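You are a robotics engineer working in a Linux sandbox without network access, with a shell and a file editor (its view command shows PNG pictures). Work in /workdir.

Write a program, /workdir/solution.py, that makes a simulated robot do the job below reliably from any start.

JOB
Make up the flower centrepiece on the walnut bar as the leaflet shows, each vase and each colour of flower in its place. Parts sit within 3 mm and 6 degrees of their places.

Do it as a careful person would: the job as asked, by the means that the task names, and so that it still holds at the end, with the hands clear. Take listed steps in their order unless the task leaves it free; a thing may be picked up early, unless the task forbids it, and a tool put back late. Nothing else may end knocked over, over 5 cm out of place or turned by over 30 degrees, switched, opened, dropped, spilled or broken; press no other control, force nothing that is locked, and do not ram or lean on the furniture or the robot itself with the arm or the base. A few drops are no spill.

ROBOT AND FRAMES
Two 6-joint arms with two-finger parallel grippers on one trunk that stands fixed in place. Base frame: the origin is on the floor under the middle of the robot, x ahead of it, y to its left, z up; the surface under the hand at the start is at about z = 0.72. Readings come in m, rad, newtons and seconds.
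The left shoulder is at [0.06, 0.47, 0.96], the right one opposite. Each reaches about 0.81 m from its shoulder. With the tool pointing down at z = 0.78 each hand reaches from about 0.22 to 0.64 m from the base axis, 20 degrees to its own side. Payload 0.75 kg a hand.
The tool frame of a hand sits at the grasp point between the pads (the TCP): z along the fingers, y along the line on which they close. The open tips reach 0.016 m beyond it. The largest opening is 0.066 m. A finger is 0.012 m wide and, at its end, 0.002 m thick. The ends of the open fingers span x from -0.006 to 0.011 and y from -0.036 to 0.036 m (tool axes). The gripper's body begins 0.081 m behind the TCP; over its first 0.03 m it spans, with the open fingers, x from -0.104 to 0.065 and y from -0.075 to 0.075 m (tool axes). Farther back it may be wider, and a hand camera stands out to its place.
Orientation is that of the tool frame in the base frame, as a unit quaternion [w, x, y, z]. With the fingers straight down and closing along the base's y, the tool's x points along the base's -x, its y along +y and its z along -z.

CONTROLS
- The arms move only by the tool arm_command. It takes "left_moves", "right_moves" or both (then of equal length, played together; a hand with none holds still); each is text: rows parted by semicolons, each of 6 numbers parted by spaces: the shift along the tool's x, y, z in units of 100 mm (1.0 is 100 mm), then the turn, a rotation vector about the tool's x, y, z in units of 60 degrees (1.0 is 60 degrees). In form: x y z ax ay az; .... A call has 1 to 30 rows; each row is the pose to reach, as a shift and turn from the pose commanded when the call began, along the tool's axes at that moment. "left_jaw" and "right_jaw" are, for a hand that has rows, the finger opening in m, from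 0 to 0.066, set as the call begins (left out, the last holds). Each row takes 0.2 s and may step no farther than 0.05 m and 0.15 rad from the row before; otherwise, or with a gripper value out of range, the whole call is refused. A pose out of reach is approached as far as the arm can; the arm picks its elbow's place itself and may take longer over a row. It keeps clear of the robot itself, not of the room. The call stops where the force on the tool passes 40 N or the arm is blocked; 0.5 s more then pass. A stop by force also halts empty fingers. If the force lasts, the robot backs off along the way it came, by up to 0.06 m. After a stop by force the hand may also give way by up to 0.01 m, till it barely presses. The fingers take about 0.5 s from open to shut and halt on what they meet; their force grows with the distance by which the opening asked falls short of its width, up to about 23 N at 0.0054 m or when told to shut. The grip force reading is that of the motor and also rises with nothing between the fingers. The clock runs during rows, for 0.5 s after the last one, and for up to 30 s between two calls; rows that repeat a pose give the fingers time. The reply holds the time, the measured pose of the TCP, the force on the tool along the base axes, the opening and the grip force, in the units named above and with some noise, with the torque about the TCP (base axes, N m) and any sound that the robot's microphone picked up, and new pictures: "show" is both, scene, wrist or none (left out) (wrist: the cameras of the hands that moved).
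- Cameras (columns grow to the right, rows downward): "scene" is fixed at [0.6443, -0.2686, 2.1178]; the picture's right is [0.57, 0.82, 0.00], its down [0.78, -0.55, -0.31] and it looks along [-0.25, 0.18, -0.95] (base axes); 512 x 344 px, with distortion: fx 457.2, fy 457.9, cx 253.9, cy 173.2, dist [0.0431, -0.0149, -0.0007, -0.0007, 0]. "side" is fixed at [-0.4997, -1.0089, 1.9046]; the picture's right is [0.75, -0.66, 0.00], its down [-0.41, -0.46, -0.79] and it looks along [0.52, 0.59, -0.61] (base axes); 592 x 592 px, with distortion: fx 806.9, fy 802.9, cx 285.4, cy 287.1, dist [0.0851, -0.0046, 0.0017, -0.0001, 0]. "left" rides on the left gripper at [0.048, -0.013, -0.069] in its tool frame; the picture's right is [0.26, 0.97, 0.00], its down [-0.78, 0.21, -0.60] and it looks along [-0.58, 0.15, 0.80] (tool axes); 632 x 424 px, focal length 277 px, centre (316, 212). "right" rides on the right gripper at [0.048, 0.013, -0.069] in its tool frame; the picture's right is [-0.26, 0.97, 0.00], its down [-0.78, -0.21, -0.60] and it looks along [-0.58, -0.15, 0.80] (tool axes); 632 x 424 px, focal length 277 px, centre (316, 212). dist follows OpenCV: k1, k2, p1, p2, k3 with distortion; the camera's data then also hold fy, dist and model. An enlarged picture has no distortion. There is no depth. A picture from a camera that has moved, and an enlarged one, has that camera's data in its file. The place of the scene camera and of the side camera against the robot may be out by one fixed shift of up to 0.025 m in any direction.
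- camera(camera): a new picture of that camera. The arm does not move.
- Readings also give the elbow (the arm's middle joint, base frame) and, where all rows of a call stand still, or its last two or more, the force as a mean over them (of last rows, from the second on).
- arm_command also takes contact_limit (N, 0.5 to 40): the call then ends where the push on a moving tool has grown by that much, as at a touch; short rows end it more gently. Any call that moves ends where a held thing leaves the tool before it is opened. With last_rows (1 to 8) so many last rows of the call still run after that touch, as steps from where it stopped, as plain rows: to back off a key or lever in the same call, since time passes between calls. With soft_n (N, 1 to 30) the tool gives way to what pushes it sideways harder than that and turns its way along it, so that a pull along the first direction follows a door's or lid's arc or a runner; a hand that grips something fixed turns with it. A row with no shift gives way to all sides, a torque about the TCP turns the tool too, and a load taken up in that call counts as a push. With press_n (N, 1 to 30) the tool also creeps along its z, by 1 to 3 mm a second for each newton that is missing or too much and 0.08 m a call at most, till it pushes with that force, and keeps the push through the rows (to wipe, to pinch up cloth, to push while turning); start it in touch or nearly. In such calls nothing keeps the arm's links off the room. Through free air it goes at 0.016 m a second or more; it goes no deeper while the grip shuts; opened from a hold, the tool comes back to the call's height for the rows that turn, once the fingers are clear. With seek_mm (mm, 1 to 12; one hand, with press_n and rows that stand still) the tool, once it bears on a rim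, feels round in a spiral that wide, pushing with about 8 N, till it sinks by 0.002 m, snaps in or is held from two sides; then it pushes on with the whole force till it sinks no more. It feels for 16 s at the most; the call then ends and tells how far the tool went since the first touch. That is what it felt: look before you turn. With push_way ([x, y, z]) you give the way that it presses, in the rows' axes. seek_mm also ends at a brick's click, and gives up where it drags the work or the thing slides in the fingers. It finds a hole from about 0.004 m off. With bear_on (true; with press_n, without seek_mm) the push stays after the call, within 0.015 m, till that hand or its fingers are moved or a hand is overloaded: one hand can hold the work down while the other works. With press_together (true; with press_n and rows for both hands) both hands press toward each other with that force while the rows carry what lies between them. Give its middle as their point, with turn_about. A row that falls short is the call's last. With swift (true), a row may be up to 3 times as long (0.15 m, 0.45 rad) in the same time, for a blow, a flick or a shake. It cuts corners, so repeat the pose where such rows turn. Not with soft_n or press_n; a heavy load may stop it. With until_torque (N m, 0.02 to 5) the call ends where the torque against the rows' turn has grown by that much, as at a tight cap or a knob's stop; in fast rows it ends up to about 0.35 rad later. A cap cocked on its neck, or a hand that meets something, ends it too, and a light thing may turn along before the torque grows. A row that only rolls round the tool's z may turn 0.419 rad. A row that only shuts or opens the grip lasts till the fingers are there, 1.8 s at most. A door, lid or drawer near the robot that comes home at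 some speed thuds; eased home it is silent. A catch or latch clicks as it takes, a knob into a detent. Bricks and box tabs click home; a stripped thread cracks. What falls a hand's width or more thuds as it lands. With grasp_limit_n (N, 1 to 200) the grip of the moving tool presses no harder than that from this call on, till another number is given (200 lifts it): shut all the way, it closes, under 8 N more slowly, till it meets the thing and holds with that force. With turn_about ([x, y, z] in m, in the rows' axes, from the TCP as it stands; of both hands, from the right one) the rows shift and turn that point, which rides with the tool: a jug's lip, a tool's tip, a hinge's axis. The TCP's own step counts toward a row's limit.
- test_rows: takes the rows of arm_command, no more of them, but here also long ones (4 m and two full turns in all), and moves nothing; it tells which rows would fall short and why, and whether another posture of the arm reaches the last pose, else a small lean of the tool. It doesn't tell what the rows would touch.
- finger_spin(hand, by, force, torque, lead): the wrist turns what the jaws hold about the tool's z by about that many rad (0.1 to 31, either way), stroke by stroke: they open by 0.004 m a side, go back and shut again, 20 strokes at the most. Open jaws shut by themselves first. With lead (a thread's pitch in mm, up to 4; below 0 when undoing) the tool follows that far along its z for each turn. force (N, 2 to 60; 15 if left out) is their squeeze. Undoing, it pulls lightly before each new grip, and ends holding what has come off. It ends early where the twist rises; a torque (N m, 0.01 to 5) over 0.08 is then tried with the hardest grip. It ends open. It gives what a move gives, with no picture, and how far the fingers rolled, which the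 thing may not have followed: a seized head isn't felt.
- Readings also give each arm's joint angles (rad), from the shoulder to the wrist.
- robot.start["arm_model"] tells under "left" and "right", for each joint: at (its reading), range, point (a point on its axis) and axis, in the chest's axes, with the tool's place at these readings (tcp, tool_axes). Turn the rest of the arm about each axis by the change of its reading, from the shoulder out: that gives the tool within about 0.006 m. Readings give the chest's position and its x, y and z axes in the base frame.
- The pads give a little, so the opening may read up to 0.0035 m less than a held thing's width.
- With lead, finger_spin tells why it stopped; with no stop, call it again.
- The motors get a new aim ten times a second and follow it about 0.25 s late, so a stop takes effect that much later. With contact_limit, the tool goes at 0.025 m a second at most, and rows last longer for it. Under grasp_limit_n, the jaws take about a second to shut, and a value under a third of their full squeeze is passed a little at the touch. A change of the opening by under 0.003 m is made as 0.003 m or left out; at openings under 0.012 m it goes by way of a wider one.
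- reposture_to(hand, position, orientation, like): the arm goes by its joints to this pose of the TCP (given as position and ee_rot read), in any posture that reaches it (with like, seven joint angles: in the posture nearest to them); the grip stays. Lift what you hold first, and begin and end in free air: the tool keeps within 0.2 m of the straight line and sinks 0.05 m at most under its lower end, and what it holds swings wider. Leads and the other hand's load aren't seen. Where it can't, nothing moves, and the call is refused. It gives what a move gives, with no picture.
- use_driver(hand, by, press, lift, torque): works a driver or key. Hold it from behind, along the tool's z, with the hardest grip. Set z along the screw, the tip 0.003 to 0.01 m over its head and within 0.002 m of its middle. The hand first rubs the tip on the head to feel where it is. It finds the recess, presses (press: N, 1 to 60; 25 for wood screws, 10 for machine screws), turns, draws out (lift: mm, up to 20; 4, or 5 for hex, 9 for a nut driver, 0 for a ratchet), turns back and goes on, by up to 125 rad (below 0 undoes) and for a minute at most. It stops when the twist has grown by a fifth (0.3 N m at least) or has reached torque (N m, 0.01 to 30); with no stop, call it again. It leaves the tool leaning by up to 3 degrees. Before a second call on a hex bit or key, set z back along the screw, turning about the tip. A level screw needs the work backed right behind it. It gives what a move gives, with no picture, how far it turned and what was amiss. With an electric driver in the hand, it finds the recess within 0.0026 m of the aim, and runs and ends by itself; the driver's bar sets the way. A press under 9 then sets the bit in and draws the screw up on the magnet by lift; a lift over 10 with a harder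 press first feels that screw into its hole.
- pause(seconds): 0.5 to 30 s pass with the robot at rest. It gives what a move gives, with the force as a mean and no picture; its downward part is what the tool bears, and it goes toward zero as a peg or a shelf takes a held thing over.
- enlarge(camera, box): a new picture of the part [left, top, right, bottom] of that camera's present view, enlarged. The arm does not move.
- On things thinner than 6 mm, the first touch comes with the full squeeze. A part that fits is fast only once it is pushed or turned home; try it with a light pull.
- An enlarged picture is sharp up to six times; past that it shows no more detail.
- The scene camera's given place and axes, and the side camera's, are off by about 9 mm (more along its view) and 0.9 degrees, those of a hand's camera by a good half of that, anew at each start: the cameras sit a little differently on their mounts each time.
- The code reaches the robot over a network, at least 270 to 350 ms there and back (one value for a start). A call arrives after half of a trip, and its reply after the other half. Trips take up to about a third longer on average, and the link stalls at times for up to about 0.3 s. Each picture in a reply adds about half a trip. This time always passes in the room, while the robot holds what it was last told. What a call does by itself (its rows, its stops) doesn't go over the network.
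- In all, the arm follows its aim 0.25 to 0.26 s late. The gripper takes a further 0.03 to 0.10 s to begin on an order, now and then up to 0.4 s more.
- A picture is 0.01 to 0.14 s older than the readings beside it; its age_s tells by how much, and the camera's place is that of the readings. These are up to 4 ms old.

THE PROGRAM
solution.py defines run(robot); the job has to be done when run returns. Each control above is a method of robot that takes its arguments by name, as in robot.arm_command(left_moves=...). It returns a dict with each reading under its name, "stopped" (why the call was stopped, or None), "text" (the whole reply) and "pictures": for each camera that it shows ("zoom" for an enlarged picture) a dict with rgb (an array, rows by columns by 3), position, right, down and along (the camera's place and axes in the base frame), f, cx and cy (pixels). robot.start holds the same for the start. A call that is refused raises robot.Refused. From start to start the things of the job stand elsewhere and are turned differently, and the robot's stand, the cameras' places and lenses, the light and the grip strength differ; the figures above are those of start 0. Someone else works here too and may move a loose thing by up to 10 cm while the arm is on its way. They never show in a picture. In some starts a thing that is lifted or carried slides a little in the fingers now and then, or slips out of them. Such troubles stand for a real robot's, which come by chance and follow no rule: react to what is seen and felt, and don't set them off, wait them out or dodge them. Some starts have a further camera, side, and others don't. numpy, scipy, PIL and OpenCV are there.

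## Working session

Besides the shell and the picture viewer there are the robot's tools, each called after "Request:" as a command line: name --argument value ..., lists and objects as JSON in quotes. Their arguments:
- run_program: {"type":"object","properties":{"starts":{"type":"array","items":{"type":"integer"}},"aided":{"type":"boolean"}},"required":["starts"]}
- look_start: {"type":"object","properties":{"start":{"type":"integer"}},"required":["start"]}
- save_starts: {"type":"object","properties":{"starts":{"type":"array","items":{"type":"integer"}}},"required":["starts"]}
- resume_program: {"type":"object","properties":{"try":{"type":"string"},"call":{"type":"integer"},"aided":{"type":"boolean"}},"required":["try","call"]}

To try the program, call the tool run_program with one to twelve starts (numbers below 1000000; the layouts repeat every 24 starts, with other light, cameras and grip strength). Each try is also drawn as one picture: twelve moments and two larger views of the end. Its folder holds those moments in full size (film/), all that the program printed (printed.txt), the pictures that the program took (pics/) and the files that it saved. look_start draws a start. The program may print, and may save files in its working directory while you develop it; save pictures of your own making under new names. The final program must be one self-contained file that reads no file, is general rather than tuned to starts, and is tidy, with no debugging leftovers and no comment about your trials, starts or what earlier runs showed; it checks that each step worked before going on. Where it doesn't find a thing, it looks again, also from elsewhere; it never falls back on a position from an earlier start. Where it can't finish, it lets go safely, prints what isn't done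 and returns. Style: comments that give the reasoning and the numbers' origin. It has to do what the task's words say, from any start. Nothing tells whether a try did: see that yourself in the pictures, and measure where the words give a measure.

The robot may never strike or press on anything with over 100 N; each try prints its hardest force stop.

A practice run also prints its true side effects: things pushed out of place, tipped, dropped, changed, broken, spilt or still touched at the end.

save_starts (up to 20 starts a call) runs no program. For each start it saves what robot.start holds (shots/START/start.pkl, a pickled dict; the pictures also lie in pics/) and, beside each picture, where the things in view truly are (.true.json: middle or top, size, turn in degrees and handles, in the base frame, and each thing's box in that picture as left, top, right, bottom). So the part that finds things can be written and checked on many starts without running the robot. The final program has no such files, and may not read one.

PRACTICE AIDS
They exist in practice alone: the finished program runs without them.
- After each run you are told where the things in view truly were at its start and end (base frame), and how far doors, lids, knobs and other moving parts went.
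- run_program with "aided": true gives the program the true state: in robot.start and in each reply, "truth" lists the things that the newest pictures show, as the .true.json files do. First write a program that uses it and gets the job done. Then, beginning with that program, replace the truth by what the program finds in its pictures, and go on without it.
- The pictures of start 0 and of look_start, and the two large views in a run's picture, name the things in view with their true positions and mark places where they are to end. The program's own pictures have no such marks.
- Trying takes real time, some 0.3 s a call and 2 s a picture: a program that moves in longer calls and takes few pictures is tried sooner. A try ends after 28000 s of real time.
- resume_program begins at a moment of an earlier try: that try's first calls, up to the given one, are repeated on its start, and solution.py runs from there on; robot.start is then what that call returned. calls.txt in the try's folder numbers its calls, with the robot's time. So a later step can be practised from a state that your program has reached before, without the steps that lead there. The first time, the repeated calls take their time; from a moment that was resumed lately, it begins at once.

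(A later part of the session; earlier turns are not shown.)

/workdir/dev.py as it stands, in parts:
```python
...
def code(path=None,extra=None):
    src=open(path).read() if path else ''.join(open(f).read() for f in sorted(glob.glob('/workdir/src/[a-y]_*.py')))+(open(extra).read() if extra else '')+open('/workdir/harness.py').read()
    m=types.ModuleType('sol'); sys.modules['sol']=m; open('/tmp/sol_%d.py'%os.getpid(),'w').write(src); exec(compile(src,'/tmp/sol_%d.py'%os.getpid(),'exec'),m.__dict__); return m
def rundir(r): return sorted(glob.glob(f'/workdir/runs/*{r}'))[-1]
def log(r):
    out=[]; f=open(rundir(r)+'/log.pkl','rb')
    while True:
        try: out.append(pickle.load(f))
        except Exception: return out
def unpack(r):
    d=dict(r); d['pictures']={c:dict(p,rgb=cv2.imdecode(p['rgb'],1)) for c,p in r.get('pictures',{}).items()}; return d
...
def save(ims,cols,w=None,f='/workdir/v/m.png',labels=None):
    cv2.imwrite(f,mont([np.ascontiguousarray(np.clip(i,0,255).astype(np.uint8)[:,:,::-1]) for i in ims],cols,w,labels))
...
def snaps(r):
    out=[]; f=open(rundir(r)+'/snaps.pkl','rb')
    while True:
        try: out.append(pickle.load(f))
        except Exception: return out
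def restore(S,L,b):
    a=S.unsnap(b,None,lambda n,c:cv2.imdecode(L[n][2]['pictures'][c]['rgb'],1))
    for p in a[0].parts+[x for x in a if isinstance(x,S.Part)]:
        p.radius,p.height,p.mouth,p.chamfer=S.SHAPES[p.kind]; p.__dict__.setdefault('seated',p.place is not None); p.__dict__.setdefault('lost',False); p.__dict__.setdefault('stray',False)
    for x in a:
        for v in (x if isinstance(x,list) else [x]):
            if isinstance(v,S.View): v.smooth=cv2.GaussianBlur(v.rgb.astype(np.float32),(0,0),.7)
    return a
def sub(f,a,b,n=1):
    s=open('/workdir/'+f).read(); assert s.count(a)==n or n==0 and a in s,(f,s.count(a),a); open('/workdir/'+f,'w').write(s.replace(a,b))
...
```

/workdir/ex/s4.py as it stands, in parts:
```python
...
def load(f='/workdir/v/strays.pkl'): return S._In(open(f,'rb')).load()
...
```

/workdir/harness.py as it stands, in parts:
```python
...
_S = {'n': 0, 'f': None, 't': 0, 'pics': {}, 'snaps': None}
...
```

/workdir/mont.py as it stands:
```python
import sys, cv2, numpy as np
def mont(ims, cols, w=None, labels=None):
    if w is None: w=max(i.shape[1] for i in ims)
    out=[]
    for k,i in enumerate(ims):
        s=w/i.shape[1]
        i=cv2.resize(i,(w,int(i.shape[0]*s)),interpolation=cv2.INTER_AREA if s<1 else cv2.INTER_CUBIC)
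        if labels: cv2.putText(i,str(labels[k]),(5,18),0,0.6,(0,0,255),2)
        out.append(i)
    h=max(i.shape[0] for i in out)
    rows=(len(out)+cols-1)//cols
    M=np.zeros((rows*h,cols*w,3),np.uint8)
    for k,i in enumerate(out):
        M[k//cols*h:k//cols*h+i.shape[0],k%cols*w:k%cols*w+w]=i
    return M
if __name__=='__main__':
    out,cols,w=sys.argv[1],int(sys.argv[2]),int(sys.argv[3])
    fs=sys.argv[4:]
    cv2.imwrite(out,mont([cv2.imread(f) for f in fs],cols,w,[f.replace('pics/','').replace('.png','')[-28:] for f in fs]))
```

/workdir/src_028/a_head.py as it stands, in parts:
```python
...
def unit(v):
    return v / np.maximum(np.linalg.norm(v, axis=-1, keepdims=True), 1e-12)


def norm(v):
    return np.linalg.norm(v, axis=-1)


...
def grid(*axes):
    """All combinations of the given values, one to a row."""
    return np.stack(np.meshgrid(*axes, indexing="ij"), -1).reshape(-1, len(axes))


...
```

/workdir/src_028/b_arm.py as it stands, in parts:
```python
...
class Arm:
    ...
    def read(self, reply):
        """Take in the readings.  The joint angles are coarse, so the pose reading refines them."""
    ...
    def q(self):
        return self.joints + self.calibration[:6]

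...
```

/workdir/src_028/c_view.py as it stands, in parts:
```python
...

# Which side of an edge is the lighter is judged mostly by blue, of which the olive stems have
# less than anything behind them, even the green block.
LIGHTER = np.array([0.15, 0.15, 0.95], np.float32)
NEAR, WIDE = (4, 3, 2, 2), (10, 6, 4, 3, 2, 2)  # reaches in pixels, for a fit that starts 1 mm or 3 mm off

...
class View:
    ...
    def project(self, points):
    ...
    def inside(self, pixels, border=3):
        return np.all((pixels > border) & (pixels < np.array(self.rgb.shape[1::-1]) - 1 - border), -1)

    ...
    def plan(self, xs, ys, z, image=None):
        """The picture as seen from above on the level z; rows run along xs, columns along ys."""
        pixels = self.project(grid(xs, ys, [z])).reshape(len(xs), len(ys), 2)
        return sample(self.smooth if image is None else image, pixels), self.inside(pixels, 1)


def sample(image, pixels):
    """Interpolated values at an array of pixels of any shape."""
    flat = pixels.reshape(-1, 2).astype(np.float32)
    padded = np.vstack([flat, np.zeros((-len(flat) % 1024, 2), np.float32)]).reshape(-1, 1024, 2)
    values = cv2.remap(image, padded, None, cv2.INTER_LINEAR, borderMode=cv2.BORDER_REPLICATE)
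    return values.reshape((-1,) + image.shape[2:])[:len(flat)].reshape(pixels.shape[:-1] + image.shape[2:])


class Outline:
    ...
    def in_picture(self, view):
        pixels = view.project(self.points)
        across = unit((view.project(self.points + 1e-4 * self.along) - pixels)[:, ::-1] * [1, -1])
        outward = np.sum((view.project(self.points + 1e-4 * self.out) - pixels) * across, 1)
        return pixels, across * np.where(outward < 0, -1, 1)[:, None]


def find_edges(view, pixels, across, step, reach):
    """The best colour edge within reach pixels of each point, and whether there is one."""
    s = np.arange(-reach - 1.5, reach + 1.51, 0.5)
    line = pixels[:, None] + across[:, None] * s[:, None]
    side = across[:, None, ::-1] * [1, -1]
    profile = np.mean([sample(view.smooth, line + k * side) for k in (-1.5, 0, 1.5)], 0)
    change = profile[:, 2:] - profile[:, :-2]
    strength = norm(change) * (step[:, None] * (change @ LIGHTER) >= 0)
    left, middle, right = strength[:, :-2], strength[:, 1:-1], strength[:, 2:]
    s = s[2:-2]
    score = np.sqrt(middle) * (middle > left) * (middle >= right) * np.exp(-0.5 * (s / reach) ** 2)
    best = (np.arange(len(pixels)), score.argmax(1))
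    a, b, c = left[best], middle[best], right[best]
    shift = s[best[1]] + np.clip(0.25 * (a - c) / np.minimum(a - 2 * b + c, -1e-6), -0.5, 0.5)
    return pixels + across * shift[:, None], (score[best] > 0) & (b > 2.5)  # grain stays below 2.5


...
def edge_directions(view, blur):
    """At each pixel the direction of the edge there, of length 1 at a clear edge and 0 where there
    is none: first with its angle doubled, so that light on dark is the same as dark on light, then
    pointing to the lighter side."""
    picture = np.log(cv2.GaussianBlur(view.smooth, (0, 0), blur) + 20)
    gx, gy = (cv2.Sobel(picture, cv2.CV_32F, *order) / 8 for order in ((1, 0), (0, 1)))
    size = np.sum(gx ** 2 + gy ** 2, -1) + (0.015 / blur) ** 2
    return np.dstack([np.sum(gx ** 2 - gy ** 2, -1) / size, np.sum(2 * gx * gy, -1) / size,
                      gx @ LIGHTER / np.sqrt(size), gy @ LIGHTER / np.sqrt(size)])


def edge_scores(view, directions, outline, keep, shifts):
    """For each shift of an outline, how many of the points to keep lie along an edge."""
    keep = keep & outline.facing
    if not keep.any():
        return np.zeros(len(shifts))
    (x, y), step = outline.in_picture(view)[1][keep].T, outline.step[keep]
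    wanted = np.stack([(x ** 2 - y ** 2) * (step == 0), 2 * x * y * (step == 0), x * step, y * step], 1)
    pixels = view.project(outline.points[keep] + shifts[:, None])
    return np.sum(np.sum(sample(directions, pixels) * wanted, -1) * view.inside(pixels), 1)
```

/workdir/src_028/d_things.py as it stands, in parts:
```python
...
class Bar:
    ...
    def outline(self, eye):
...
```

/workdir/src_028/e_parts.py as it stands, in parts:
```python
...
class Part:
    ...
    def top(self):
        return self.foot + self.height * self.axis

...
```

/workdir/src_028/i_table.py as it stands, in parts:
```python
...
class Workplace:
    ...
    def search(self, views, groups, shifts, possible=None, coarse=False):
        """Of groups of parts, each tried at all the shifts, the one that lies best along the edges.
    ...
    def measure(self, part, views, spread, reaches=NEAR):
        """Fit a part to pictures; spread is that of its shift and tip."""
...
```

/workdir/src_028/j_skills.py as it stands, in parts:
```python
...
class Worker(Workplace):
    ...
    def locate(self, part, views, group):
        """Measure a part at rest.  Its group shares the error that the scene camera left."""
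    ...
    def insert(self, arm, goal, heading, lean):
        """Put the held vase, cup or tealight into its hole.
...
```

```bash
cd /workdir && awk -F'[][ ]' '$2>=1180 && $2<=1470' runs/028_start54/notes.txt | grep -vE '\] (way|watch|align|find_bar)' | cut -c1-150 | head -90
```

```text
[1180 3259s] home [-0.8 -2.   0.9] [-0.5 -1.2]
[1180 3259s] inserted flower 2 0
[1185 3268s] measure flower [[21, 28], [65, 68]] [ 0.2 -0.5 -0.7  5.1 -6.2] 0.89 0.015
[1185 3268s] END flower 2 [-2.5  0.1 -0.2] [ 7.3 -0.6] 0.8941
[1185 3268s] REPLAN
[1185 3268s] === in place 0.2686
[1185 3268s] NB reseat 2 ('left', 0.088, 74) -12.0000
[1194 3306s] measure flower [[39, 50], [57, 60]] [ -0.2   0.   -0.4 -10.1  -7.2] 0.87 0.007
[1194 3306s] END flower 2 [-5.1 -0.8  0.4] [9.2 0. ] 0.8727
[1198 3317s] shut [-0.8 -0.2  0.6] 0.0097
[1200 3322s] SETBACK the fingers did not close on the flower
[1206 3339s] survey False 20 {'white': 1}
[1206 3339s] === in place 0.2160
[1206 3339s] NB reseat 2 ('right', 0.088, 74) 20.0000
[1213 3368s] measure flower [[37, 39], [64, 68]] [  0.1  -0.1  -0.8  12.7 -20.6] 0.94 0.006
[1213 3368s] END flower 2 [-3.8  0.7 -0.1] [ 8. -2.] 0.9439
[1216 3376s] shut [-0.6 -0.9  0.1] 0.0000
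[1218 3381s] SETBACK the fingers did not close on the flower
[1224 3399s] survey False 20 {'white': 1}
[1224 3399s] === in place 0.2013
[1224 3399s] NB reseat 2 ('left', 0.088, 74) -12.0000
[1231 3427s] measure flower [[39, 39], [67, 68]] [ 0.1 -0.4 -0.6  5.8 19.5] 0.99 0.010
[1231 3427s] END flower 2 [4.5 1.  0.1] [-8.4 -2.1] 0.9907
[1235 3438s] shut [-0.1 -1.5  0.5] 0.0000
[1237 3443s] SETBACK the fingers did not close on the flower
[1243 3460s] survey False 20 {'white': 1}
[1243 3460s] === in place 0.1674
[1243 3460s] NB reseat 2 ('right', 0.088, 74) 28.0000
[1250 3490s] measure flower [[37, 46], [64, 67]] [ -0.4   0.3  -0.8  18.1 -35. ] 0.89 0.008
[1250 3490s] END flower 2 [-3.7 -3.  -0.1] [7.7 3.6] 0.8938
[1255 3501s] shut [-1.2 -0.1  0.2] 0.0025
[1259 3506s] measure flower [[10, 16], [17, 45]] [ -0.1   1.2  -1.  -17.8  -3.6] 0.44 0.017
[1259 3506s] measure flower [[14, 16], [18, 51]] [  0.5  -1.1  -0.2 -13.7  38.3] 0.48 0.016
[1259 3506s] measure flower [[16, 16], [49, 49]] [-0.5  0.2  0.4 26.4 12.4] 1.00 0.015
[1259 3506s] lowered [ 0.4 -2.   6.6] [-1.   2.7]
[1263 3515s] measure flower [[14, 14], [51, 52]] [-0.7 -0.2 -1.1  1.1  2.9] 0.98 0.018
[1263 3515s] lowered [ 1.9 -3.1  2.9] [ 0.4 -1.5]
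[1278 3536s] home [ 1.1 -1.7  0.7] [ 0.1 -0.1]
[1278 3536s] inserted flower 2 0
[1283 3544s] measure flower [[38, 50], [59, 60]] [ 0.  -0.1 -0.7 26.3 -3.3] 0.88 0.007
[1283 3544s] END flower 2 [ 4.3 -1.4  0. ] [-8.5  0.8] 0.8818
[1283 3544s] REPLAN
[1283 3544s] === in place 0.1674
[1283 3544s] NB reseat 2 ('right', 0.088, 74) 28.0000
[1289 3563s] measure flower [[33, 41], [56, 62]] [-0.8 -0.1 -0.5 21.7 -6.1] 0.86 0.008
[1289 3563s] END flower 2 [ 4.1 -0.8  0.2] [-8.4  0.5] 0.8641
[1294 3575s] shut [-0.7  0.4  0.8] 0.0027
[1298 3581s] measure flower [[8, 16], [20, 46]] [-0.9  0.5  1.6  7.2  4.2] 0.45 0.018
[1298 3581s] measure flower [[13, 16], [20, 37]] [ -0.6   0.7  -0.5  40.8 -26.4] 0.62 0.019
[1298 3581s] measure flower [[14, 14], [52, 54]] [-0.9 -0.4  0.9 12.9  3.5] 0.97 0.019
[1298 3581s] lowered [-0.2 -0.5 12.4] [-1.   1.7]
[1300 3588s] home [-0.6  1.   0.3] [-1.1  1.8]
[1300 3588s] inserted flower 2 0
[1305 3596s] measure flower [[38, 50], [60, 66]] [  0.    0.2  -0.4 -12.7   6.6] 0.84 0.008
[1305 3596s] END flower 2 [ 0.2  0.  -0.3] [-1.8  3. ] 0.8448
[1311 3615s] survey False 20 {'white': 1}
[1311 3615s] === plan flower white 4 free 0.7013 direct 0.7013 relay 0.0000
[1313 3627s] measure flower [[97, 98]] [  1.8   0.9  -0.2 -10.9  23.8] 0.99 0.022
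[1313 3627s] locate [13.3 -5.9  0.2] 0.9898
[1313 3627s] take flower ('right', 0.126, 72) 136.0000 0.8674
[1316 3639s] measure flower [[14, 31], [97, 98]] [ 0.3 -0.9 -0.4  8.2 23.6] 0.64 0.012
[1316 3639s] locate [-0.3 -0.3 -0.4] 0.6405
[1322 3650s] shut [-1.1  0.2  1.1] 0.0383
[1323 3653s] === plan flower white 4 held 0.7013 direct 0.6168 relay 0.0000
[1331 3685s] measure flower [[27, 27], [27, 116]] [ -2.5   2.1  -0.1   7.2 -60.7] 0.37 0.007
[1331 3685s] measure flower [[27, 27], [37, 116]] [ -0.4   0.5   0.  -23.3   4.8] 0.45 0.007
[1331 3685s] measure flower [[10, 26], [78, 114]] [ -0.7   1.1  -1.  -10.7  -9.5] 0.60 0.012
[1331 3685s] insert flower 4 right 0 [ 0.99  0.61  1.52 -1.61  0.86  2.02]
[1335 3702s] measure flower [[25, 26], [73, 88]] [  0.2   1.4  -0.4  11.9 -39.4] 0.86 0.008
[1335 3702s] REPLAN
[1335 3702s] === plan flower white 4 held 0.7014 direct 0.0000 relay 0.8342
[1341 3731s] measure flower [[23, 23], [70, 118]] [-3.4 -1.3 -2.4 -1.8 39.7] 0.66 0.008
[1341 3731s] measure flower [[24, 25], [73, 117]] [ -0.3   0.3  -0.4 -28.2 -21.5] 0.68 0.007
[1341 3731s] measure flower [[13, 30], [71, 112]] [-1.4 -0.4 -1.2 -3.9  5. ] 0.59 0.010
[1341 3731s] REPLAN
[1341 3731s] === plan flower white 4 held 0.7014 direct 0.0000 relay 0.1868
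[1349 3768s] measure flower [[20, 24], [106, 118]] [-1.3  0.  -0.4 -6.9 20.8] 0.89 0.010
[1350 3771s] hand over 0.6102 ('left', 0.088, 74) ('right', 0.126, 72) [0. 0. 1.]
[1356 3787s] measure flower [[21, 26], [86, 86], [107, 118]] [ -0.7  -0.2   1.    4.4 -15.1] 0.93 0.005
[1367 3806s] shut [ 1.  -4.5 -1.4] 0.0137
[1369 3811s] SETBACK the fingers did not close on the flower
[1372 3821s] === plan flower white 4 held 0.6826 direct 0.0000 relay 0.1868
[1379 3843s] measure flower [[22, 26], [95, 106]] [ 0.3  0.3 -0.  -1.9 16.6] 0.89 0.010
[1379 3843s] hand over 0.5908 ('left', 0.088, 74) ('right', 0.126, 72) [0. 0. 1.]
[1385 3861s] measure flower [[20, 25], [75, 83], [93, 103]] [  0.6  -0.7  -0.    1.5 -18.5] 0.89 0.005
[1395 3878s] shut [ 1.6 -0.4 -1. ] 0.0023
[1397 3883s] === plan flower white 4 held 0.6826 direct 0.2280 relay 0.6826
[1408 3928s] measure flower [[26, 46], [10, 70]] [  0.5   0.5   0.  -27.5 -13.6] 0.31 0.006
[1408 3928s] measure flower [[25, 45], [13, 72]] [-0.1  0.4  0.   9.2 -9.4] 0.32 0.007
[1408 3928s] measure flower [[31, 50], [72, 100]] [  0.1  -1.4   0.1 -17.1 -26.5] 0.69 0.006
```

```bash
cd /workdir && cat ex/ms2.py; python3 ex/ms2.py 028_start54:1194 028_start54:1213 028_start54:1316 028_start54:1331 028_start54:1356 028_start54:1408 | cut -c1-150
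```

```text
import sys; sys.path.insert(0,'/workdir')
from dev import *
S=code(); ims=[]; lab=[]; Z=float(os.environ.get('Z',.17)); cache={}
for a in sys.argv[1:]:
    r,n=a.split(':')[:2]; k=int((a.split(':')+[0])[2])
    if r not in cache: cache[r]=log(r),snaps(r)
    L,SN=cache[r]; b=[s for s in SN if s[0]==int(n) and s[1]=='measure'][k][2]
    job,part,views,spread,reaches=restore(S,L,b); m=job.measure(part,views,spread,reaches)
    c=crops(S,m.part,views,Z,(int(os.environ.get('W',390)),460),bool(os.environ.get('RAW'))); ims+=c; lab+=[a[-9:]]*len(c)
save(ims,int(os.environ.get('C',4)),labels=lab)
[0 0s] measure flower [[39, 50], [57, 60]] [ -0.2   0.   -0.4 -10.1  -7.2] 0.87 0.007
[0 0s] measure flower [[37, 39], [64, 68]] [  0.1  -0.1  -0.8  12.7 -20.6] 0.94 0.006
[0 0s] measure flower [[14, 31], [97, 98]] [ 0.3 -0.9 -0.4  8.2 23.6] 0.64 0.012
[0 0s] measure flower [[27, 27], [27, 116]] [ -2.5   2.1  -0.1   7.2 -60.7] 0.37 0.007
[0 0s] measure flower [[21, 26], [86, 86], [107, 118]] [ -0.7  -0.2   1.    4.4 -15.1] 0.93 0.005
[0 0s] measure flower [[26, 46], [10, 70]] [  0.5   0.5   0.  -27.5 -13.6] 0.31 0.006
```

View /workdir/v/m.png

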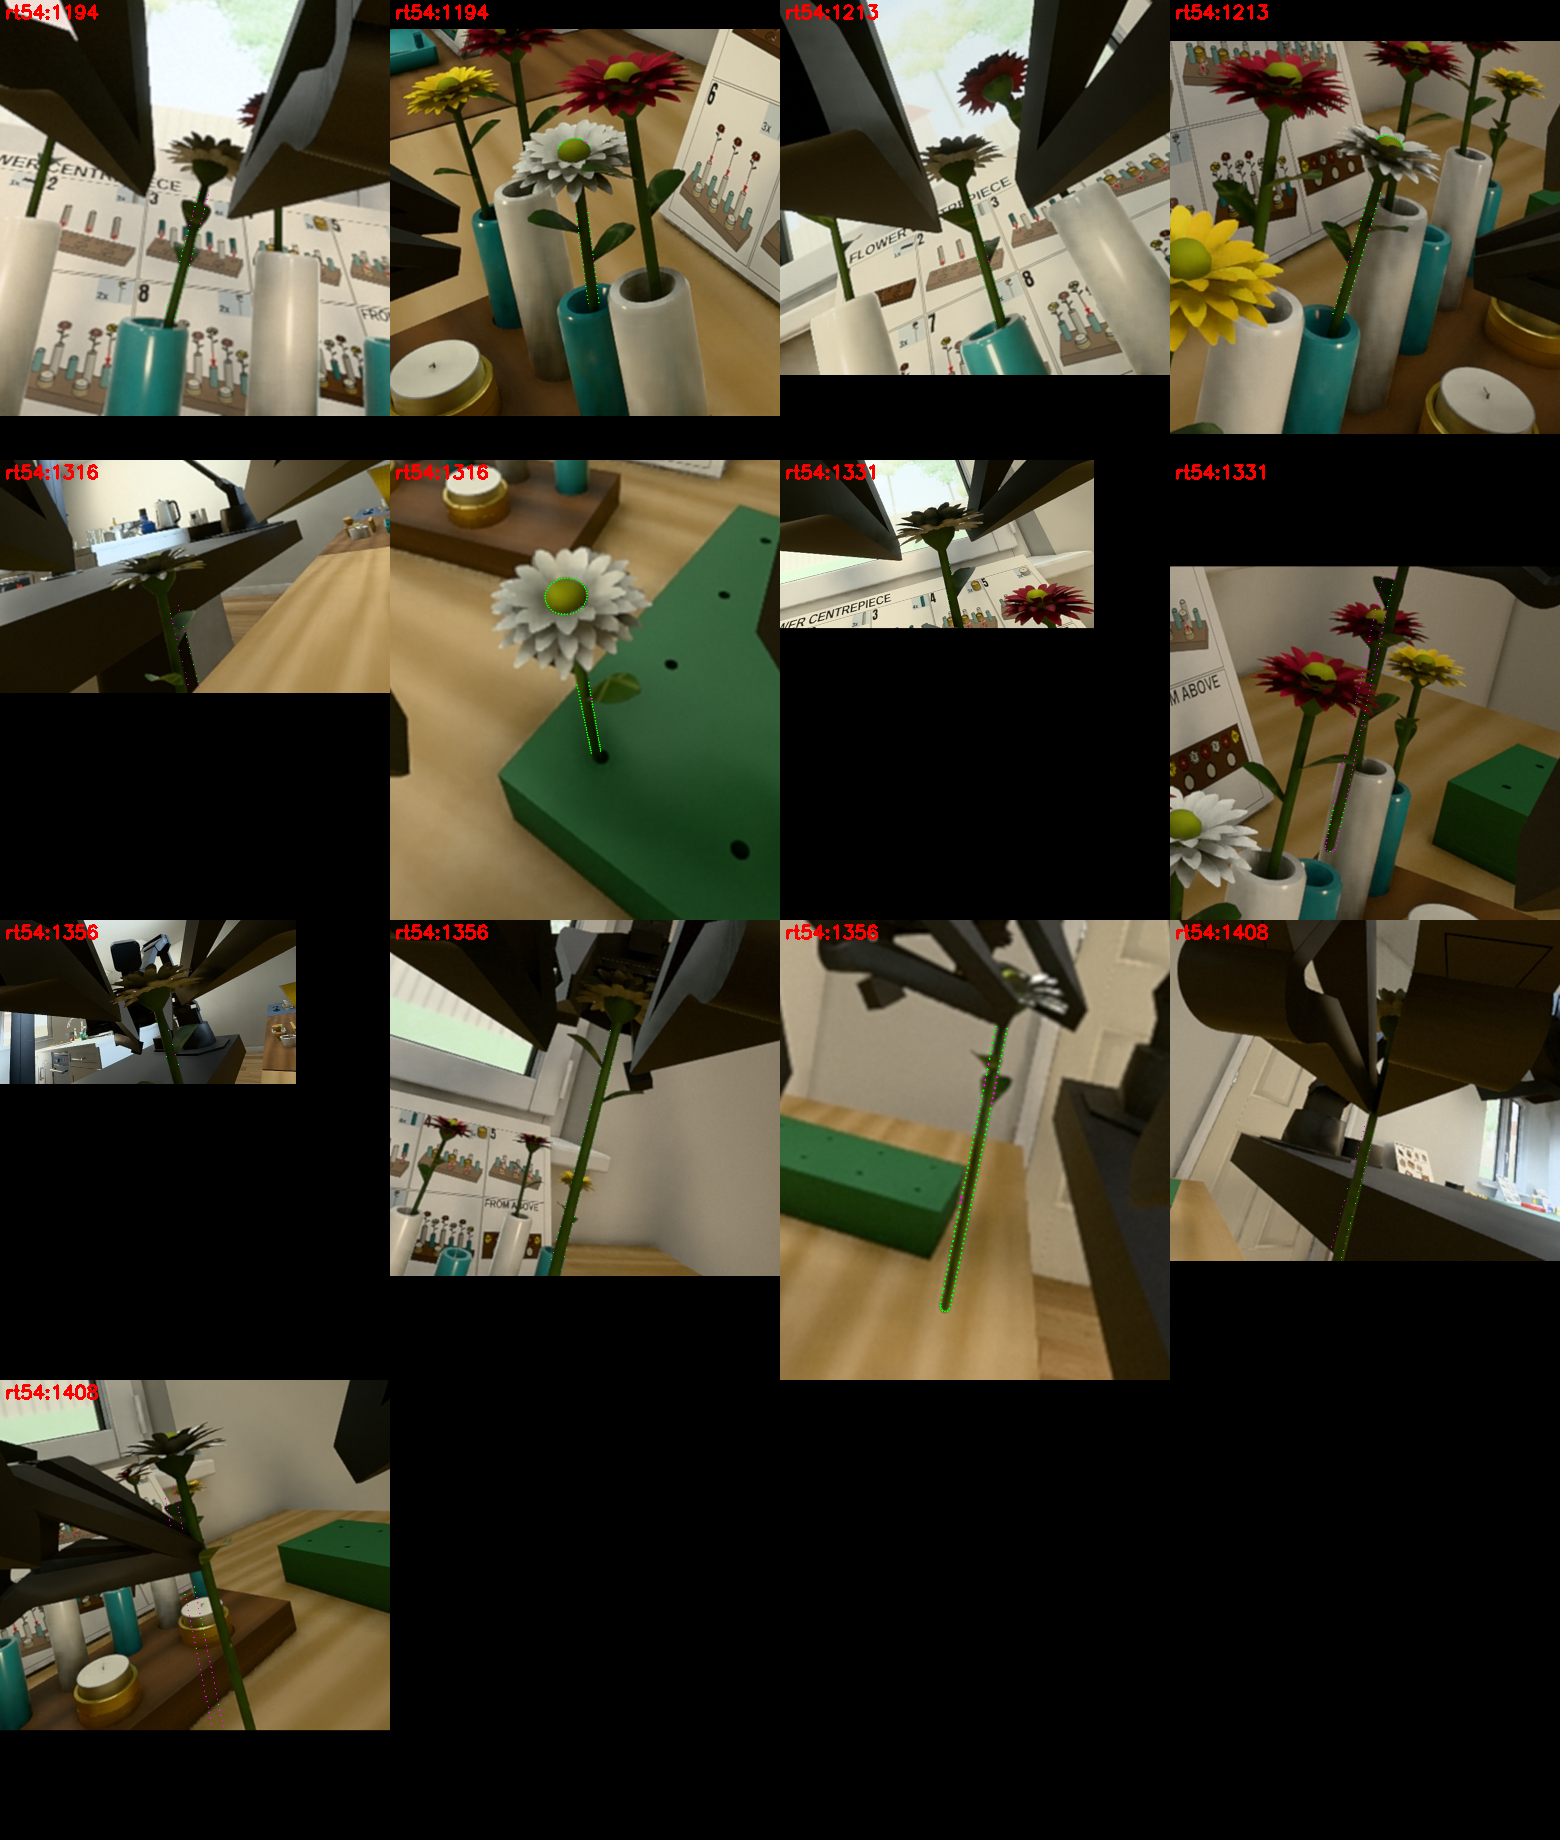

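```bash
cd /workdir && cat > ex/st1.py <<'E'
import glob,re,collections
W=collections.defaultdict(list); loc=[]
for d in sorted(glob.glob('/workdir/runs/02[2-9]*')+glob.glob('/workdir/runs/03*')):
    try: t=open(d+'/notes.txt').read().splitlines()
    except: continue
    cur=None; last=None
    for l in t:
        m=re.search(r"(take flower|NB reseat \d|hand over [\d.-]+) \('\w+', ([\d.]+), (-?\d+)\)",l)
        if m: cur=(m[1].split()[0],float(m[2]),int(m[3]))
        if 'take ' in l and 'flower' not in l: cur=None
        m=re.search(r'\] locate \[(.*)\] ([\d.]+)',l)
        if m and cur and cur[0]=='take' and d.split('/')[-1]>'027': loc.append((float(m[2]),d[-11:]+':'+l[1:l.index(' ')],cur[2]))
        m=re.search(r'\] shut \[(.*)\] ([\d.]+)',l)
        if m and cur:
            if cur[1]<.1: W[cur[:2]].append('%.1f'%(1000*float(m[2])))
            cur=None
for k,v in sorted(W.items()): print(k,len(v),sorted(collections.Counter(round(float(x)) for x in v).items()))
loc.sort(); print(len(loc),loc[:16],loc[len(loc)//2])
E
python3 ex/st1.py
```

```text
('NB', 0.088) 15 [(0, 2), (2, 6), (3, 6), (10, 1)]
('hand', 0.088) 4 [(2, 2), (14, 2)]
('take', 0.055) 45 [(2, 29), (3, 16)]
('take', 0.088) 6 [(2, 1), (3, 3), (6, 1), (8, 1)]
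189 [(0.5634, '027_start70:1103', 72), (0.5865, '027_start70:1488', 80), (0.6405, '028_start54:1316', 72), (0.6603, '027_start33:754', 62), (0.6789, '027_start33:840', 62), (0.6842, '027_start33:944', 62), (0.6933, '027_start49:1046', 72), (0.7136, '027_start40:1760', 72), (0.717, '028_start65:1128', 72), (0.7287, '027_start63:822', 62), (0.75, '027_start70:1246', 35), (0.7552, '027_start49:1217', 62), (0.7579, '027_start63:1176', 62), (0.7606, '027_start40:1729', 72), (0.7615, '027_start43:1510', 74), (0.7635, '028_start51:768', 35)] (0.8708, '027_start42:842', 50)
```

```bash
cd /workdir && grep -E "shut .* 0\.00[5-9][0-9]$|shut .* 0\.01[0-9]+$" runs/0[12]*/notes.txt | cut -c1-100 | head -20; python3 - <<'E'
import json,glob
T=json.load(open(glob.glob('/workdir/shots/0/pics/*scene.true.json')[0]))
T=T if isinstance(T,list) else T.get('things',T)
print([t for t in T if 'chrys' in t['name']][:2])
E
```

```text
runs/023_start5/notes.txt:[107 246s] shut [ 0.9  1.4 -0. ] 0.0060
runs/027_start43/notes.txt:[1518 3529s] shut [-0.8 -0.9  0.9] 0.0084
runs/027_start65/notes.txt:[470 1468s] shut [ 0.7 -1.3  0.4] 0.0198
runs/028_start54/notes.txt:[1198 3317s] shut [-0.8 -0.2  0.6] 0.0097
runs/028_start54/notes.txt:[1367 3806s] shut [ 1.  -4.5 -1.4] 0.0137
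runs/028_start55/notes.txt:[1151 2857s] shut [ 0.5  1.6 -1.7] 0.0141
[{'name': 'chrysanthemum', 'centre': [0.382, -0.33, 0.795], 'size': [0.042, 0.042, 0.134], 'yaw': -117.0, 'tilt': 3, 'foot_top_z': [0.727, 0.864], 'box': [162, 242, 178, 259]}, {'name': 'chrysanthemum', 'centre': [0.407, -0.408, 0.795], 'size': [0.042, 0.042, 0.134], 'yaw': -117.0, 'tilt': 3, 'foot_top_z': [0.727, 0.864], 'box': [142, 267, 160, 283]}]
```

```bash
cd /workdir && python3 - <<'E'
import sys; sys.path.insert(0,'/workdir')
from dev import *
ims=[];lab=[]
for r,a,b in (('023_start5',100,118),('028_start55',1138,1175)):
    L=log(r)
    for n in range(a,b):
        for c,p in unpack(L[n][2])['pictures'].items():
            if c!='scene': ims.append(p['rgb']); lab.append('%s %d %s w%s'%(r[-2:],n,c,(L[n][2].get('left_grip_width'),L[n][2].get('right_grip_width'))))
print(lab)
save(ims[:12],3,520,labels=lab[:12])
E
```

```text
['t5 102 right w(0.0347, 0.0238)', 't5 113 left w(0.0656, 0.006)', 't5 114 right w(0.0656, 0.006)', 't5 116 zoom w(None, None)', '55 1138 zoom w(None, None)', '55 1156 zoom w(None, None)', '55 1159 left w(0.0659, 0.0389)', '55 1160 right w(0.0659, 0.0389)', '55 1162 zoom w(None, None)', '55 1163 left w(0.0659, 0.0389)', '55 1165 right w(0.0239, 0.0389)', '55 1167 zoom w(None, None)']
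```

View /workdir/v/m.png

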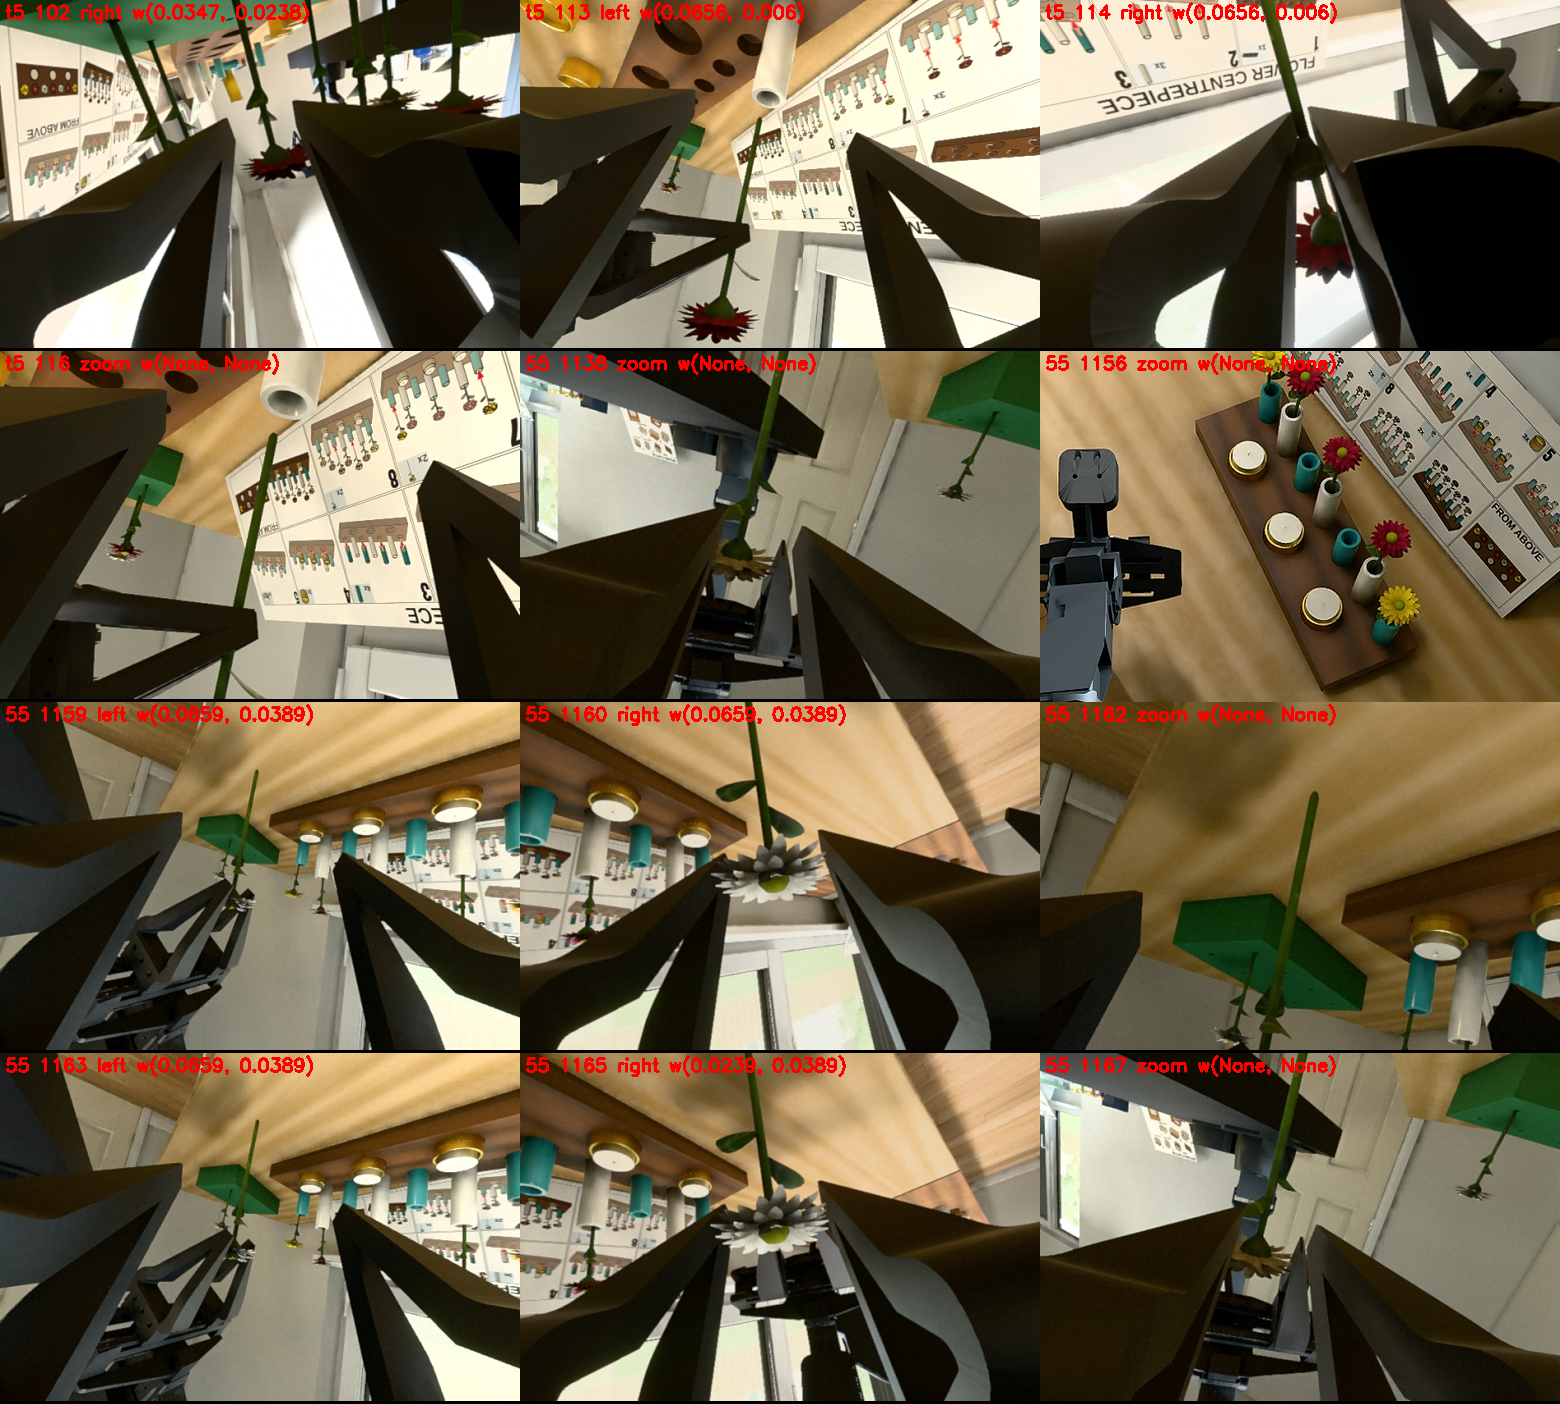

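```bash
cd /workdir && python3 - <<'E'
from dev import sub
# memory
sub('src/c_view.py','''        pixels = self.project(grid(xs, ys, [z])).reshape(len(xs), len(ys), 2)
''','''        pixels = np.array([self.project(grid([x], ys, [z])) for x in xs], np.float32)
''')
# polarity
sub('src/c_view.py','''# Which side of an edge is the lighter is judged mostly by blue, of which the olive stems have
# less than anything behind them, even the green block.
LIGHTER = np.array([0.15, 0.15, 0.95], np.float32)
''','''# One side of an edge counts as the lighter by either of two mixtures of red, green and blue.  The
# olive stems have less blue than what is behind them, even the green block, but before the dark
# robot they only stand out by being greener.
LIGHTER = np.array([[0.15, 0.15, 0.95], [0.55, -0.6, 0.6]], np.float32).T
''')
sub('src/c_view.py','''    strength = norm(change) * (step[:, None] * (change @ LIGHTER) >= 0)
''','''    strength = norm(change) * np.any(step[:, None, None] * (change @ LIGHTER) >= 0, -1)
''')
sub('src/c_view.py','''    pointing to the lighter side."""''','''    twice pointing to the lighter side."""''')
sub('src/c_view.py','''    return np.dstack([np.sum(gx ** 2 - gy ** 2, -1) / size, np.sum(2 * gx * gy, -1) / size,
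                      gx @ LIGHTER / np.sqrt(size), gy @ LIGHTER / np.sqrt(size)])
''','''    return (np.dstack([np.sum(gx ** 2 - gy ** 2, -1), np.sum(2 * gx * gy, -1)]) / size[..., None],
            np.dstack([gx @ LIGHTER, gy @ LIGHTER]) / np.sqrt(size[..., None]))
''')
sub('src/c_view.py','''    (x, y), step = outline.in_picture(view)[1][keep].T, outline.step[keep]
    wanted = np.stack([(x ** 2 - y ** 2) * (step == 0), 2 * x * y * (step == 0), x * step, y * step], 1)
    pixels = view.project(outline.points[keep] + shifts[:, None])
    return np.sum(np.sum(sample(directions, pixels) * wanted, -1) * view.inside(pixels), 1)
''','''    (x, y), step = outline.in_picture(view)[1][keep].T, outline.step[keep]
    pixels = view.project(outline.points[keep] + shifts[:, None])
    doubled, lighter = (np.moveaxis(sample(image, pixels), -1, 0) for image in directions)
    scores = np.where(step == 0, doubled[0] * (x ** 2 - y ** 2) + doubled[1] * 2 * x * y,
                      np.max(step * (lighter[:2] * x + lighter[2:] * y), 0))
    return np.sum(scores * view.inside(pixels), 1)
''')
E
cat > ex/lo1.py <<'E'
# redo flower locates (take) with given source dir; prints shares
import sys,re; sys.path.insert(0,'/workdir')
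from dev import *
import glob as G
def load(d):
    open('/tmp/x_%s.py'%d,'w').write(''.join(open(f).read() for f in sorted(G.glob('/workdir/%s/[a-y]_*.py'%d)))+open('/workdir/harness.py').read()); S=code('/tmp/x_%s.py'%d); S.note=lambda *a:None; return S
A,B=load('src_028'),load('src')
res=[]
for d in sorted(sum([glob.glob('/workdir/runs/%s*'%r) for r in sys.argv[1:]],[])):
    r=d.split('/')[-1]; t=open(d+'/notes.txt').read(); L=log(r); SN=snaps(r)
    ns=[int(m[1]) for m in re.finditer(r'\[(\d+) \d+s\] measure flower .*\n.*\] (locate|SETBACK the flower is not)',t)]
    for n in ns:
        b=[s for s in SN if s[0]==n and s[1]=='measure'][-1][2]; o=[]
        for S in (A,B):
            job,part,views,spread,reaches=restore(S,L,b)
            if len(views)<2 and not part.stray: break
            p=[q for q in job.parts if q.name is part.name][0]
            try: job.locate(p,views,[p])
            except S.Setback: pass
            ag,sh=S._S['last'][2:]; o.append((ag.sum()/sh.sum(),np.min((ag+6)/(sh+6)),p.top.copy(),p.foot.copy()))
        if o:
            res.append([o[0][0],o[1][0],o[0][1],o[1][1]]); dt=1000*S.norm(o[0][2]-o[1][2]); df=1000*S.norm(o[0][3]-o[1][3])
            if min(o[0][1],o[1][1])<.65 or dt>1 or df>3: print(r,n,np.round(res[-1],2),'top %.1f foot %.1f'%(dt,df))
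print(len(res),np.mean(res,0))
E
time python3 ex/lo1.py 028_start54 028_start65 028_start51 027_start33 027_start70
```

```text
027_start33 754 [0.66 0.71 0.61 0.7 ] top 1.0 foot 0.8
027_start70 1103 [0.82 0.89 0.46 0.71] top 1.2 foot 9.7
028_start54 1316 [0.86 0.93 0.54 0.92] top 2.5 foot 7.1
028_start54 1586 [0.82 0.86 0.41 0.55] top 1.2 foot 3.3
028_start54 1663 [0.87 0.99 0.68 0.97] top 4.1 foot 11.2
028_start65 996 [0.8  0.82 0.77 0.81] top 1.4 foot 1.2
028_start65 1128 [0.82 0.88 0.62 0.77] top 0.0 foot 0.1
45 [0.8487 0.8725 0.7746 0.8149]
real	0m32.348s
user	0m31.441s
sys	0m1.019s
```

```bash
cd /workdir && awk -F'[][ ]' '$2>=1540 && $2<=1700' runs/028_start54/notes.txt | grep -vE '\] (way|watch|align|find_bar)' | cut -c1-130 | head -60; python3 ex/ms2.py 028_start54:1586 028_start54:1663 | cut -c1-150
```

```text
[1552 4331s] survey True 19 {}
[1552 4331s] NB hunt flower white
[1562 4380s] SETBACK no flower is to be seen
[1570 4380s] survey True 19 {}
[1570 4380s] NB hunt flower white
[1579 4420s] measure flower [[116, 118], [144, 146]] [-0.4  1.7 -1.4 16.9 -0.3] 0.98 0.008
[1579 4420s] NB stray flower [ 0.272 -0.026  0.733] [ 0.75 -0.65  0.15] 0.9848
[1581 4451s] === plan flower white 4 free 0.5261 direct 0.5261 relay 0.0000
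[1583 4460s] measure flower [[116, 118]] [-0.7  0.8  0.   4.8 -5.5] 0.98 0.028
[1583 4460s] locate [ 0.1  5.1 -7.4] 0.9831
[1583 4460s] take flower ('right', 0.126, 72) -44.0000 1.0137
[1586 4470s] measure flower [[10, 33], [114, 118]] [-1.6  0.9  0.3  8.3  5.1] 0.51 0.020
[1586 4470s] SETBACK the flower is not where it was
[1597 4477s] survey True 19 {}
[1597 4477s] NB hunt flower white
[1604 4515s] measure flower [[43, 118], [13, 27]] [ 0.1 -2.1  2.1  7.8  3. ] 0.39 0.010
[1604 4515s] NB stray flower [0.536 0.169 0.819] [-0.2   0.01 -0.98] 0.3862
[1608 4558s] measure flower [[16, 58], [32, 37]] [-0.4 -0.6  3.6  7.3 17.4] 0.44 0.024
[1608 4558s] NB stray flower [ 0.426 -0.047  0.738] [-0.18  0.93  0.31] 0.4437
[1617 4619s] SETBACK no flower is to be seen
[1625 4619s] survey True 19 {}
[1625 4619s] NB hunt flower white
[1635 4667s] SETBACK no flower is to be seen
[1643 4667s] survey True 19 {}
[1643 4667s] NB hunt flower white
[1650 4702s] measure flower [[60, 152], [21, 123]] [ -0.2   1.2   2.4 -28.   -1. ] 0.29 0.006
[1650 4702s] NB stray flower [0.461 0.202 0.783] [-0.83  0.3   0.48] 0.2945
[1656 4742s] measure flower [[115, 118], [127, 127]] [ -2.2   2.2  -0.3 138.  -25.8] 0.99 0.016
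[1656 4742s] NB stray flower [ 0.273 -0.026  0.732] [ 0.74 -0.66  0.16] 0.9878
[1658 4767s] === plan flower white 4 free 0.3946 direct 0.3946 relay 0.0000
[1660 4775s] measure flower [[129, 136]] [ 0.3  0.   0.2 30.9 -0.4] 0.95 0.019
[1660 4775s] locate [-0.4  2.  -1.6] 0.9485
[1660 4775s] take flower ('right', 0.126, 72) -40.0000 1.0024
[1663 4785s] measure flower [[19, 31], [127, 136]] [ -2.1   1.5   0.2  32.5 -13.1] 0.78 0.018
[1663 4785s] locate [ 2.8  0.4 -3.9] 0.7757
[1667 4793s] shut [0.  1.4 0.4] 0.0391
[1668 4795s] === plan flower white 4 held 0.3946 direct 0.3899 relay 0.0000
[1675 4816s] measure flower [[28, 30], [14, 100]] [ 0.1 -1.8  0.  -8.6 11.5] 0.29 0.008
[1675 4816s] measure flower [[26, 27], [36, 109]] [ -1.    0.5  -1.6 -22.5   3.9] 0.46 0.007
[1675 4816s] measure flower [[29, 31], [65, 103]] [ 0.8 -0.5 -2.   0.6  2.8] 0.70 0.007
[1675 4816s] REPLAN
[1675 4816s] === plan flower white 4 held 0.4122 direct 0.2310 relay 0.0788
[1681 4833s] measure flower [[29, 30], [39, 62]] [ 0.5 -0.3 -1.5 -1.9  6.2] 0.74 0.007
[1681 4833s] measure flower [[8, 33], [38, 55]] [  0.2   0.5   0.2  27.5 -13.2] 0.46 0.011
[1681 4833s] insert flower 4 right 0 [ 0.98  0.63  1.49 -1.65  0.87  2.05]
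[1685 4841s] measure flower [[24, 26], [31, 65]] [-0.5  0.3 -2.8  4.  -4.3] 0.60 0.008
[1685 4841s] measure flower [[28, 29], [32, 63]] [ -0.3   0.8  -0.7   3.9 -16.1] 0.65 0.007
[1685 4841s] measure flower [[28, 31], [28, 60]] [ -0.8   0.1  -1.4 -20.2  -4.7] 0.62 0.007
[1689 4852s] measure flower [[26, 27], [1, 1]] [ 0.4 -0.2 -2.  -2.7 11.5] 0.90 0.027
[1689 4852s] lowered [-1.6 16.2 40.9] [ 1.3 -5.6]
[1690 4856s] SETBACK the stem missed the vase
[1692 4863s] === plan flower white 4 held 0.3831 direct 0.1386 relay 0.0767
[1698 4879s] measure flower [[21, 23], [32, 116]] [-2.1  0.1 -2.9 -1.3 -3.4] 0.38 0.010
[1698 4879s] measure flower [[26, 26], [82, 114]] [ 0.9 -1.  -0.4 -1.7 14.2] 0.77 0.007
[1698 4879s] REPLAN
[1698 4879s] === plan flower white 4 held 0.4112 direct 0.1893 relay 0.0790
[0 0s] measure flower [[23, 33], [112, 118]] [-2.1  0.7  0.4 31.6  0.7] 0.84 0.016
[0 0s] measure flower [[19, 31], [127, 136]] [ -2.1   1.5   0.2  32.5 -13.1] 0.78 0.018
```

View /workdir/v/m.png

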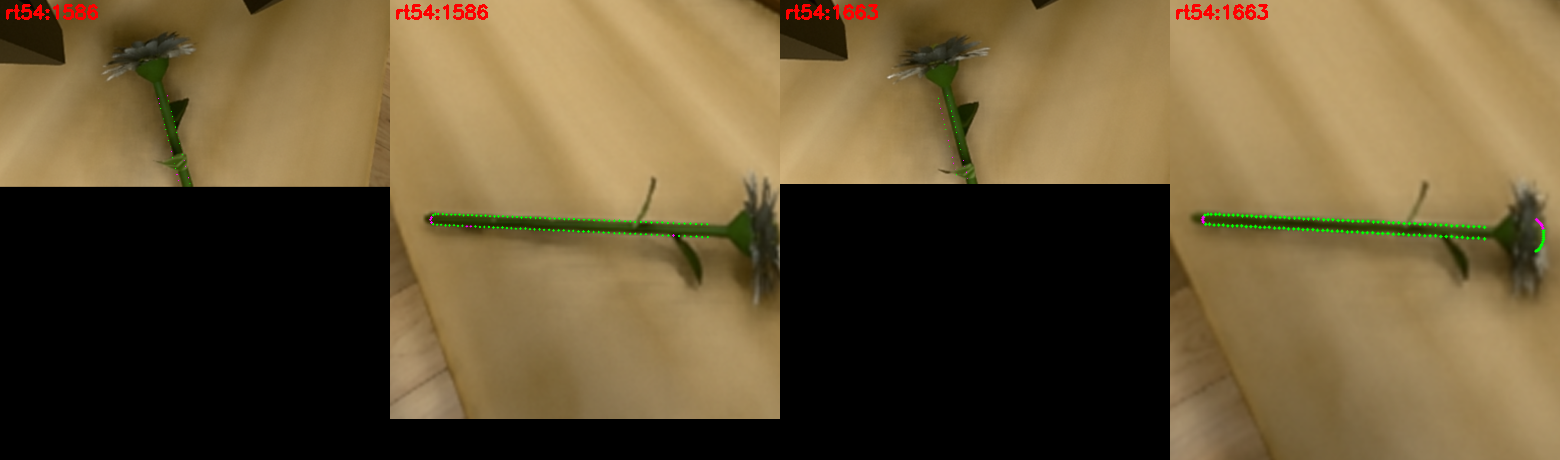

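```bash
cd /workdir && cat > ex/ca1.py <<'E'
import sys,re; sys.path.insert(0,'/workdir')
from dev import *
S=code(); S.note=lambda *a:None; ims=[]; lab=[]
for r in sys.argv[1:]:
    t=open(rundir(r)+'/notes.txt').read(); L=log(r); SN=snaps(r)
    ns=[int(m[1]) for m in re.finditer(r'\[(\d+) \d+s\] END flower',t)]
    k=0
    for n in ns:
        b=[s for s in SN if s[0]==n and s[1]=='measure'][-1][2]
        job,part,views,spread,reaches=restore(S,L,b); m=job.measure(part,views,spread,reaches); p=m.part
        for v in views:
            d=S.unit(v.eye-(p.foot+.12*p.axis)); el=d@p.axis
            if el<.12 and m.share>.85 and k<4 and v.inside(v.project(p.top),30):
                side=S.unit(np.cross(p.axis,d)); hs=np.arange(.140,.100,-.0001); ss=np.arange(-.015,.015,.0001)
                P=p.foot+hs[:,None,None]*p.axis+ss[None,:,None]*side
                im=S.sample(v.rgb.astype(np.float32),v.project(P)); im=255*(im/255)**.6
                for h in (.11,.115,.12,.125,.13): im[int(round((.14-h)/.0001)),::6]=(255,0,255)
                for s in (-.005,0,.005): im[::6,int(round((s+.015)/.0001))]=(0,255,255)
                ims.append(im); lab.append('%.2f'%el); k+=1
save(ims[:10],5,labels=lab[:10])
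E
python3 ex/ca1.py 028_start43 028_start55 028_start51
```

```text
(no output)
```

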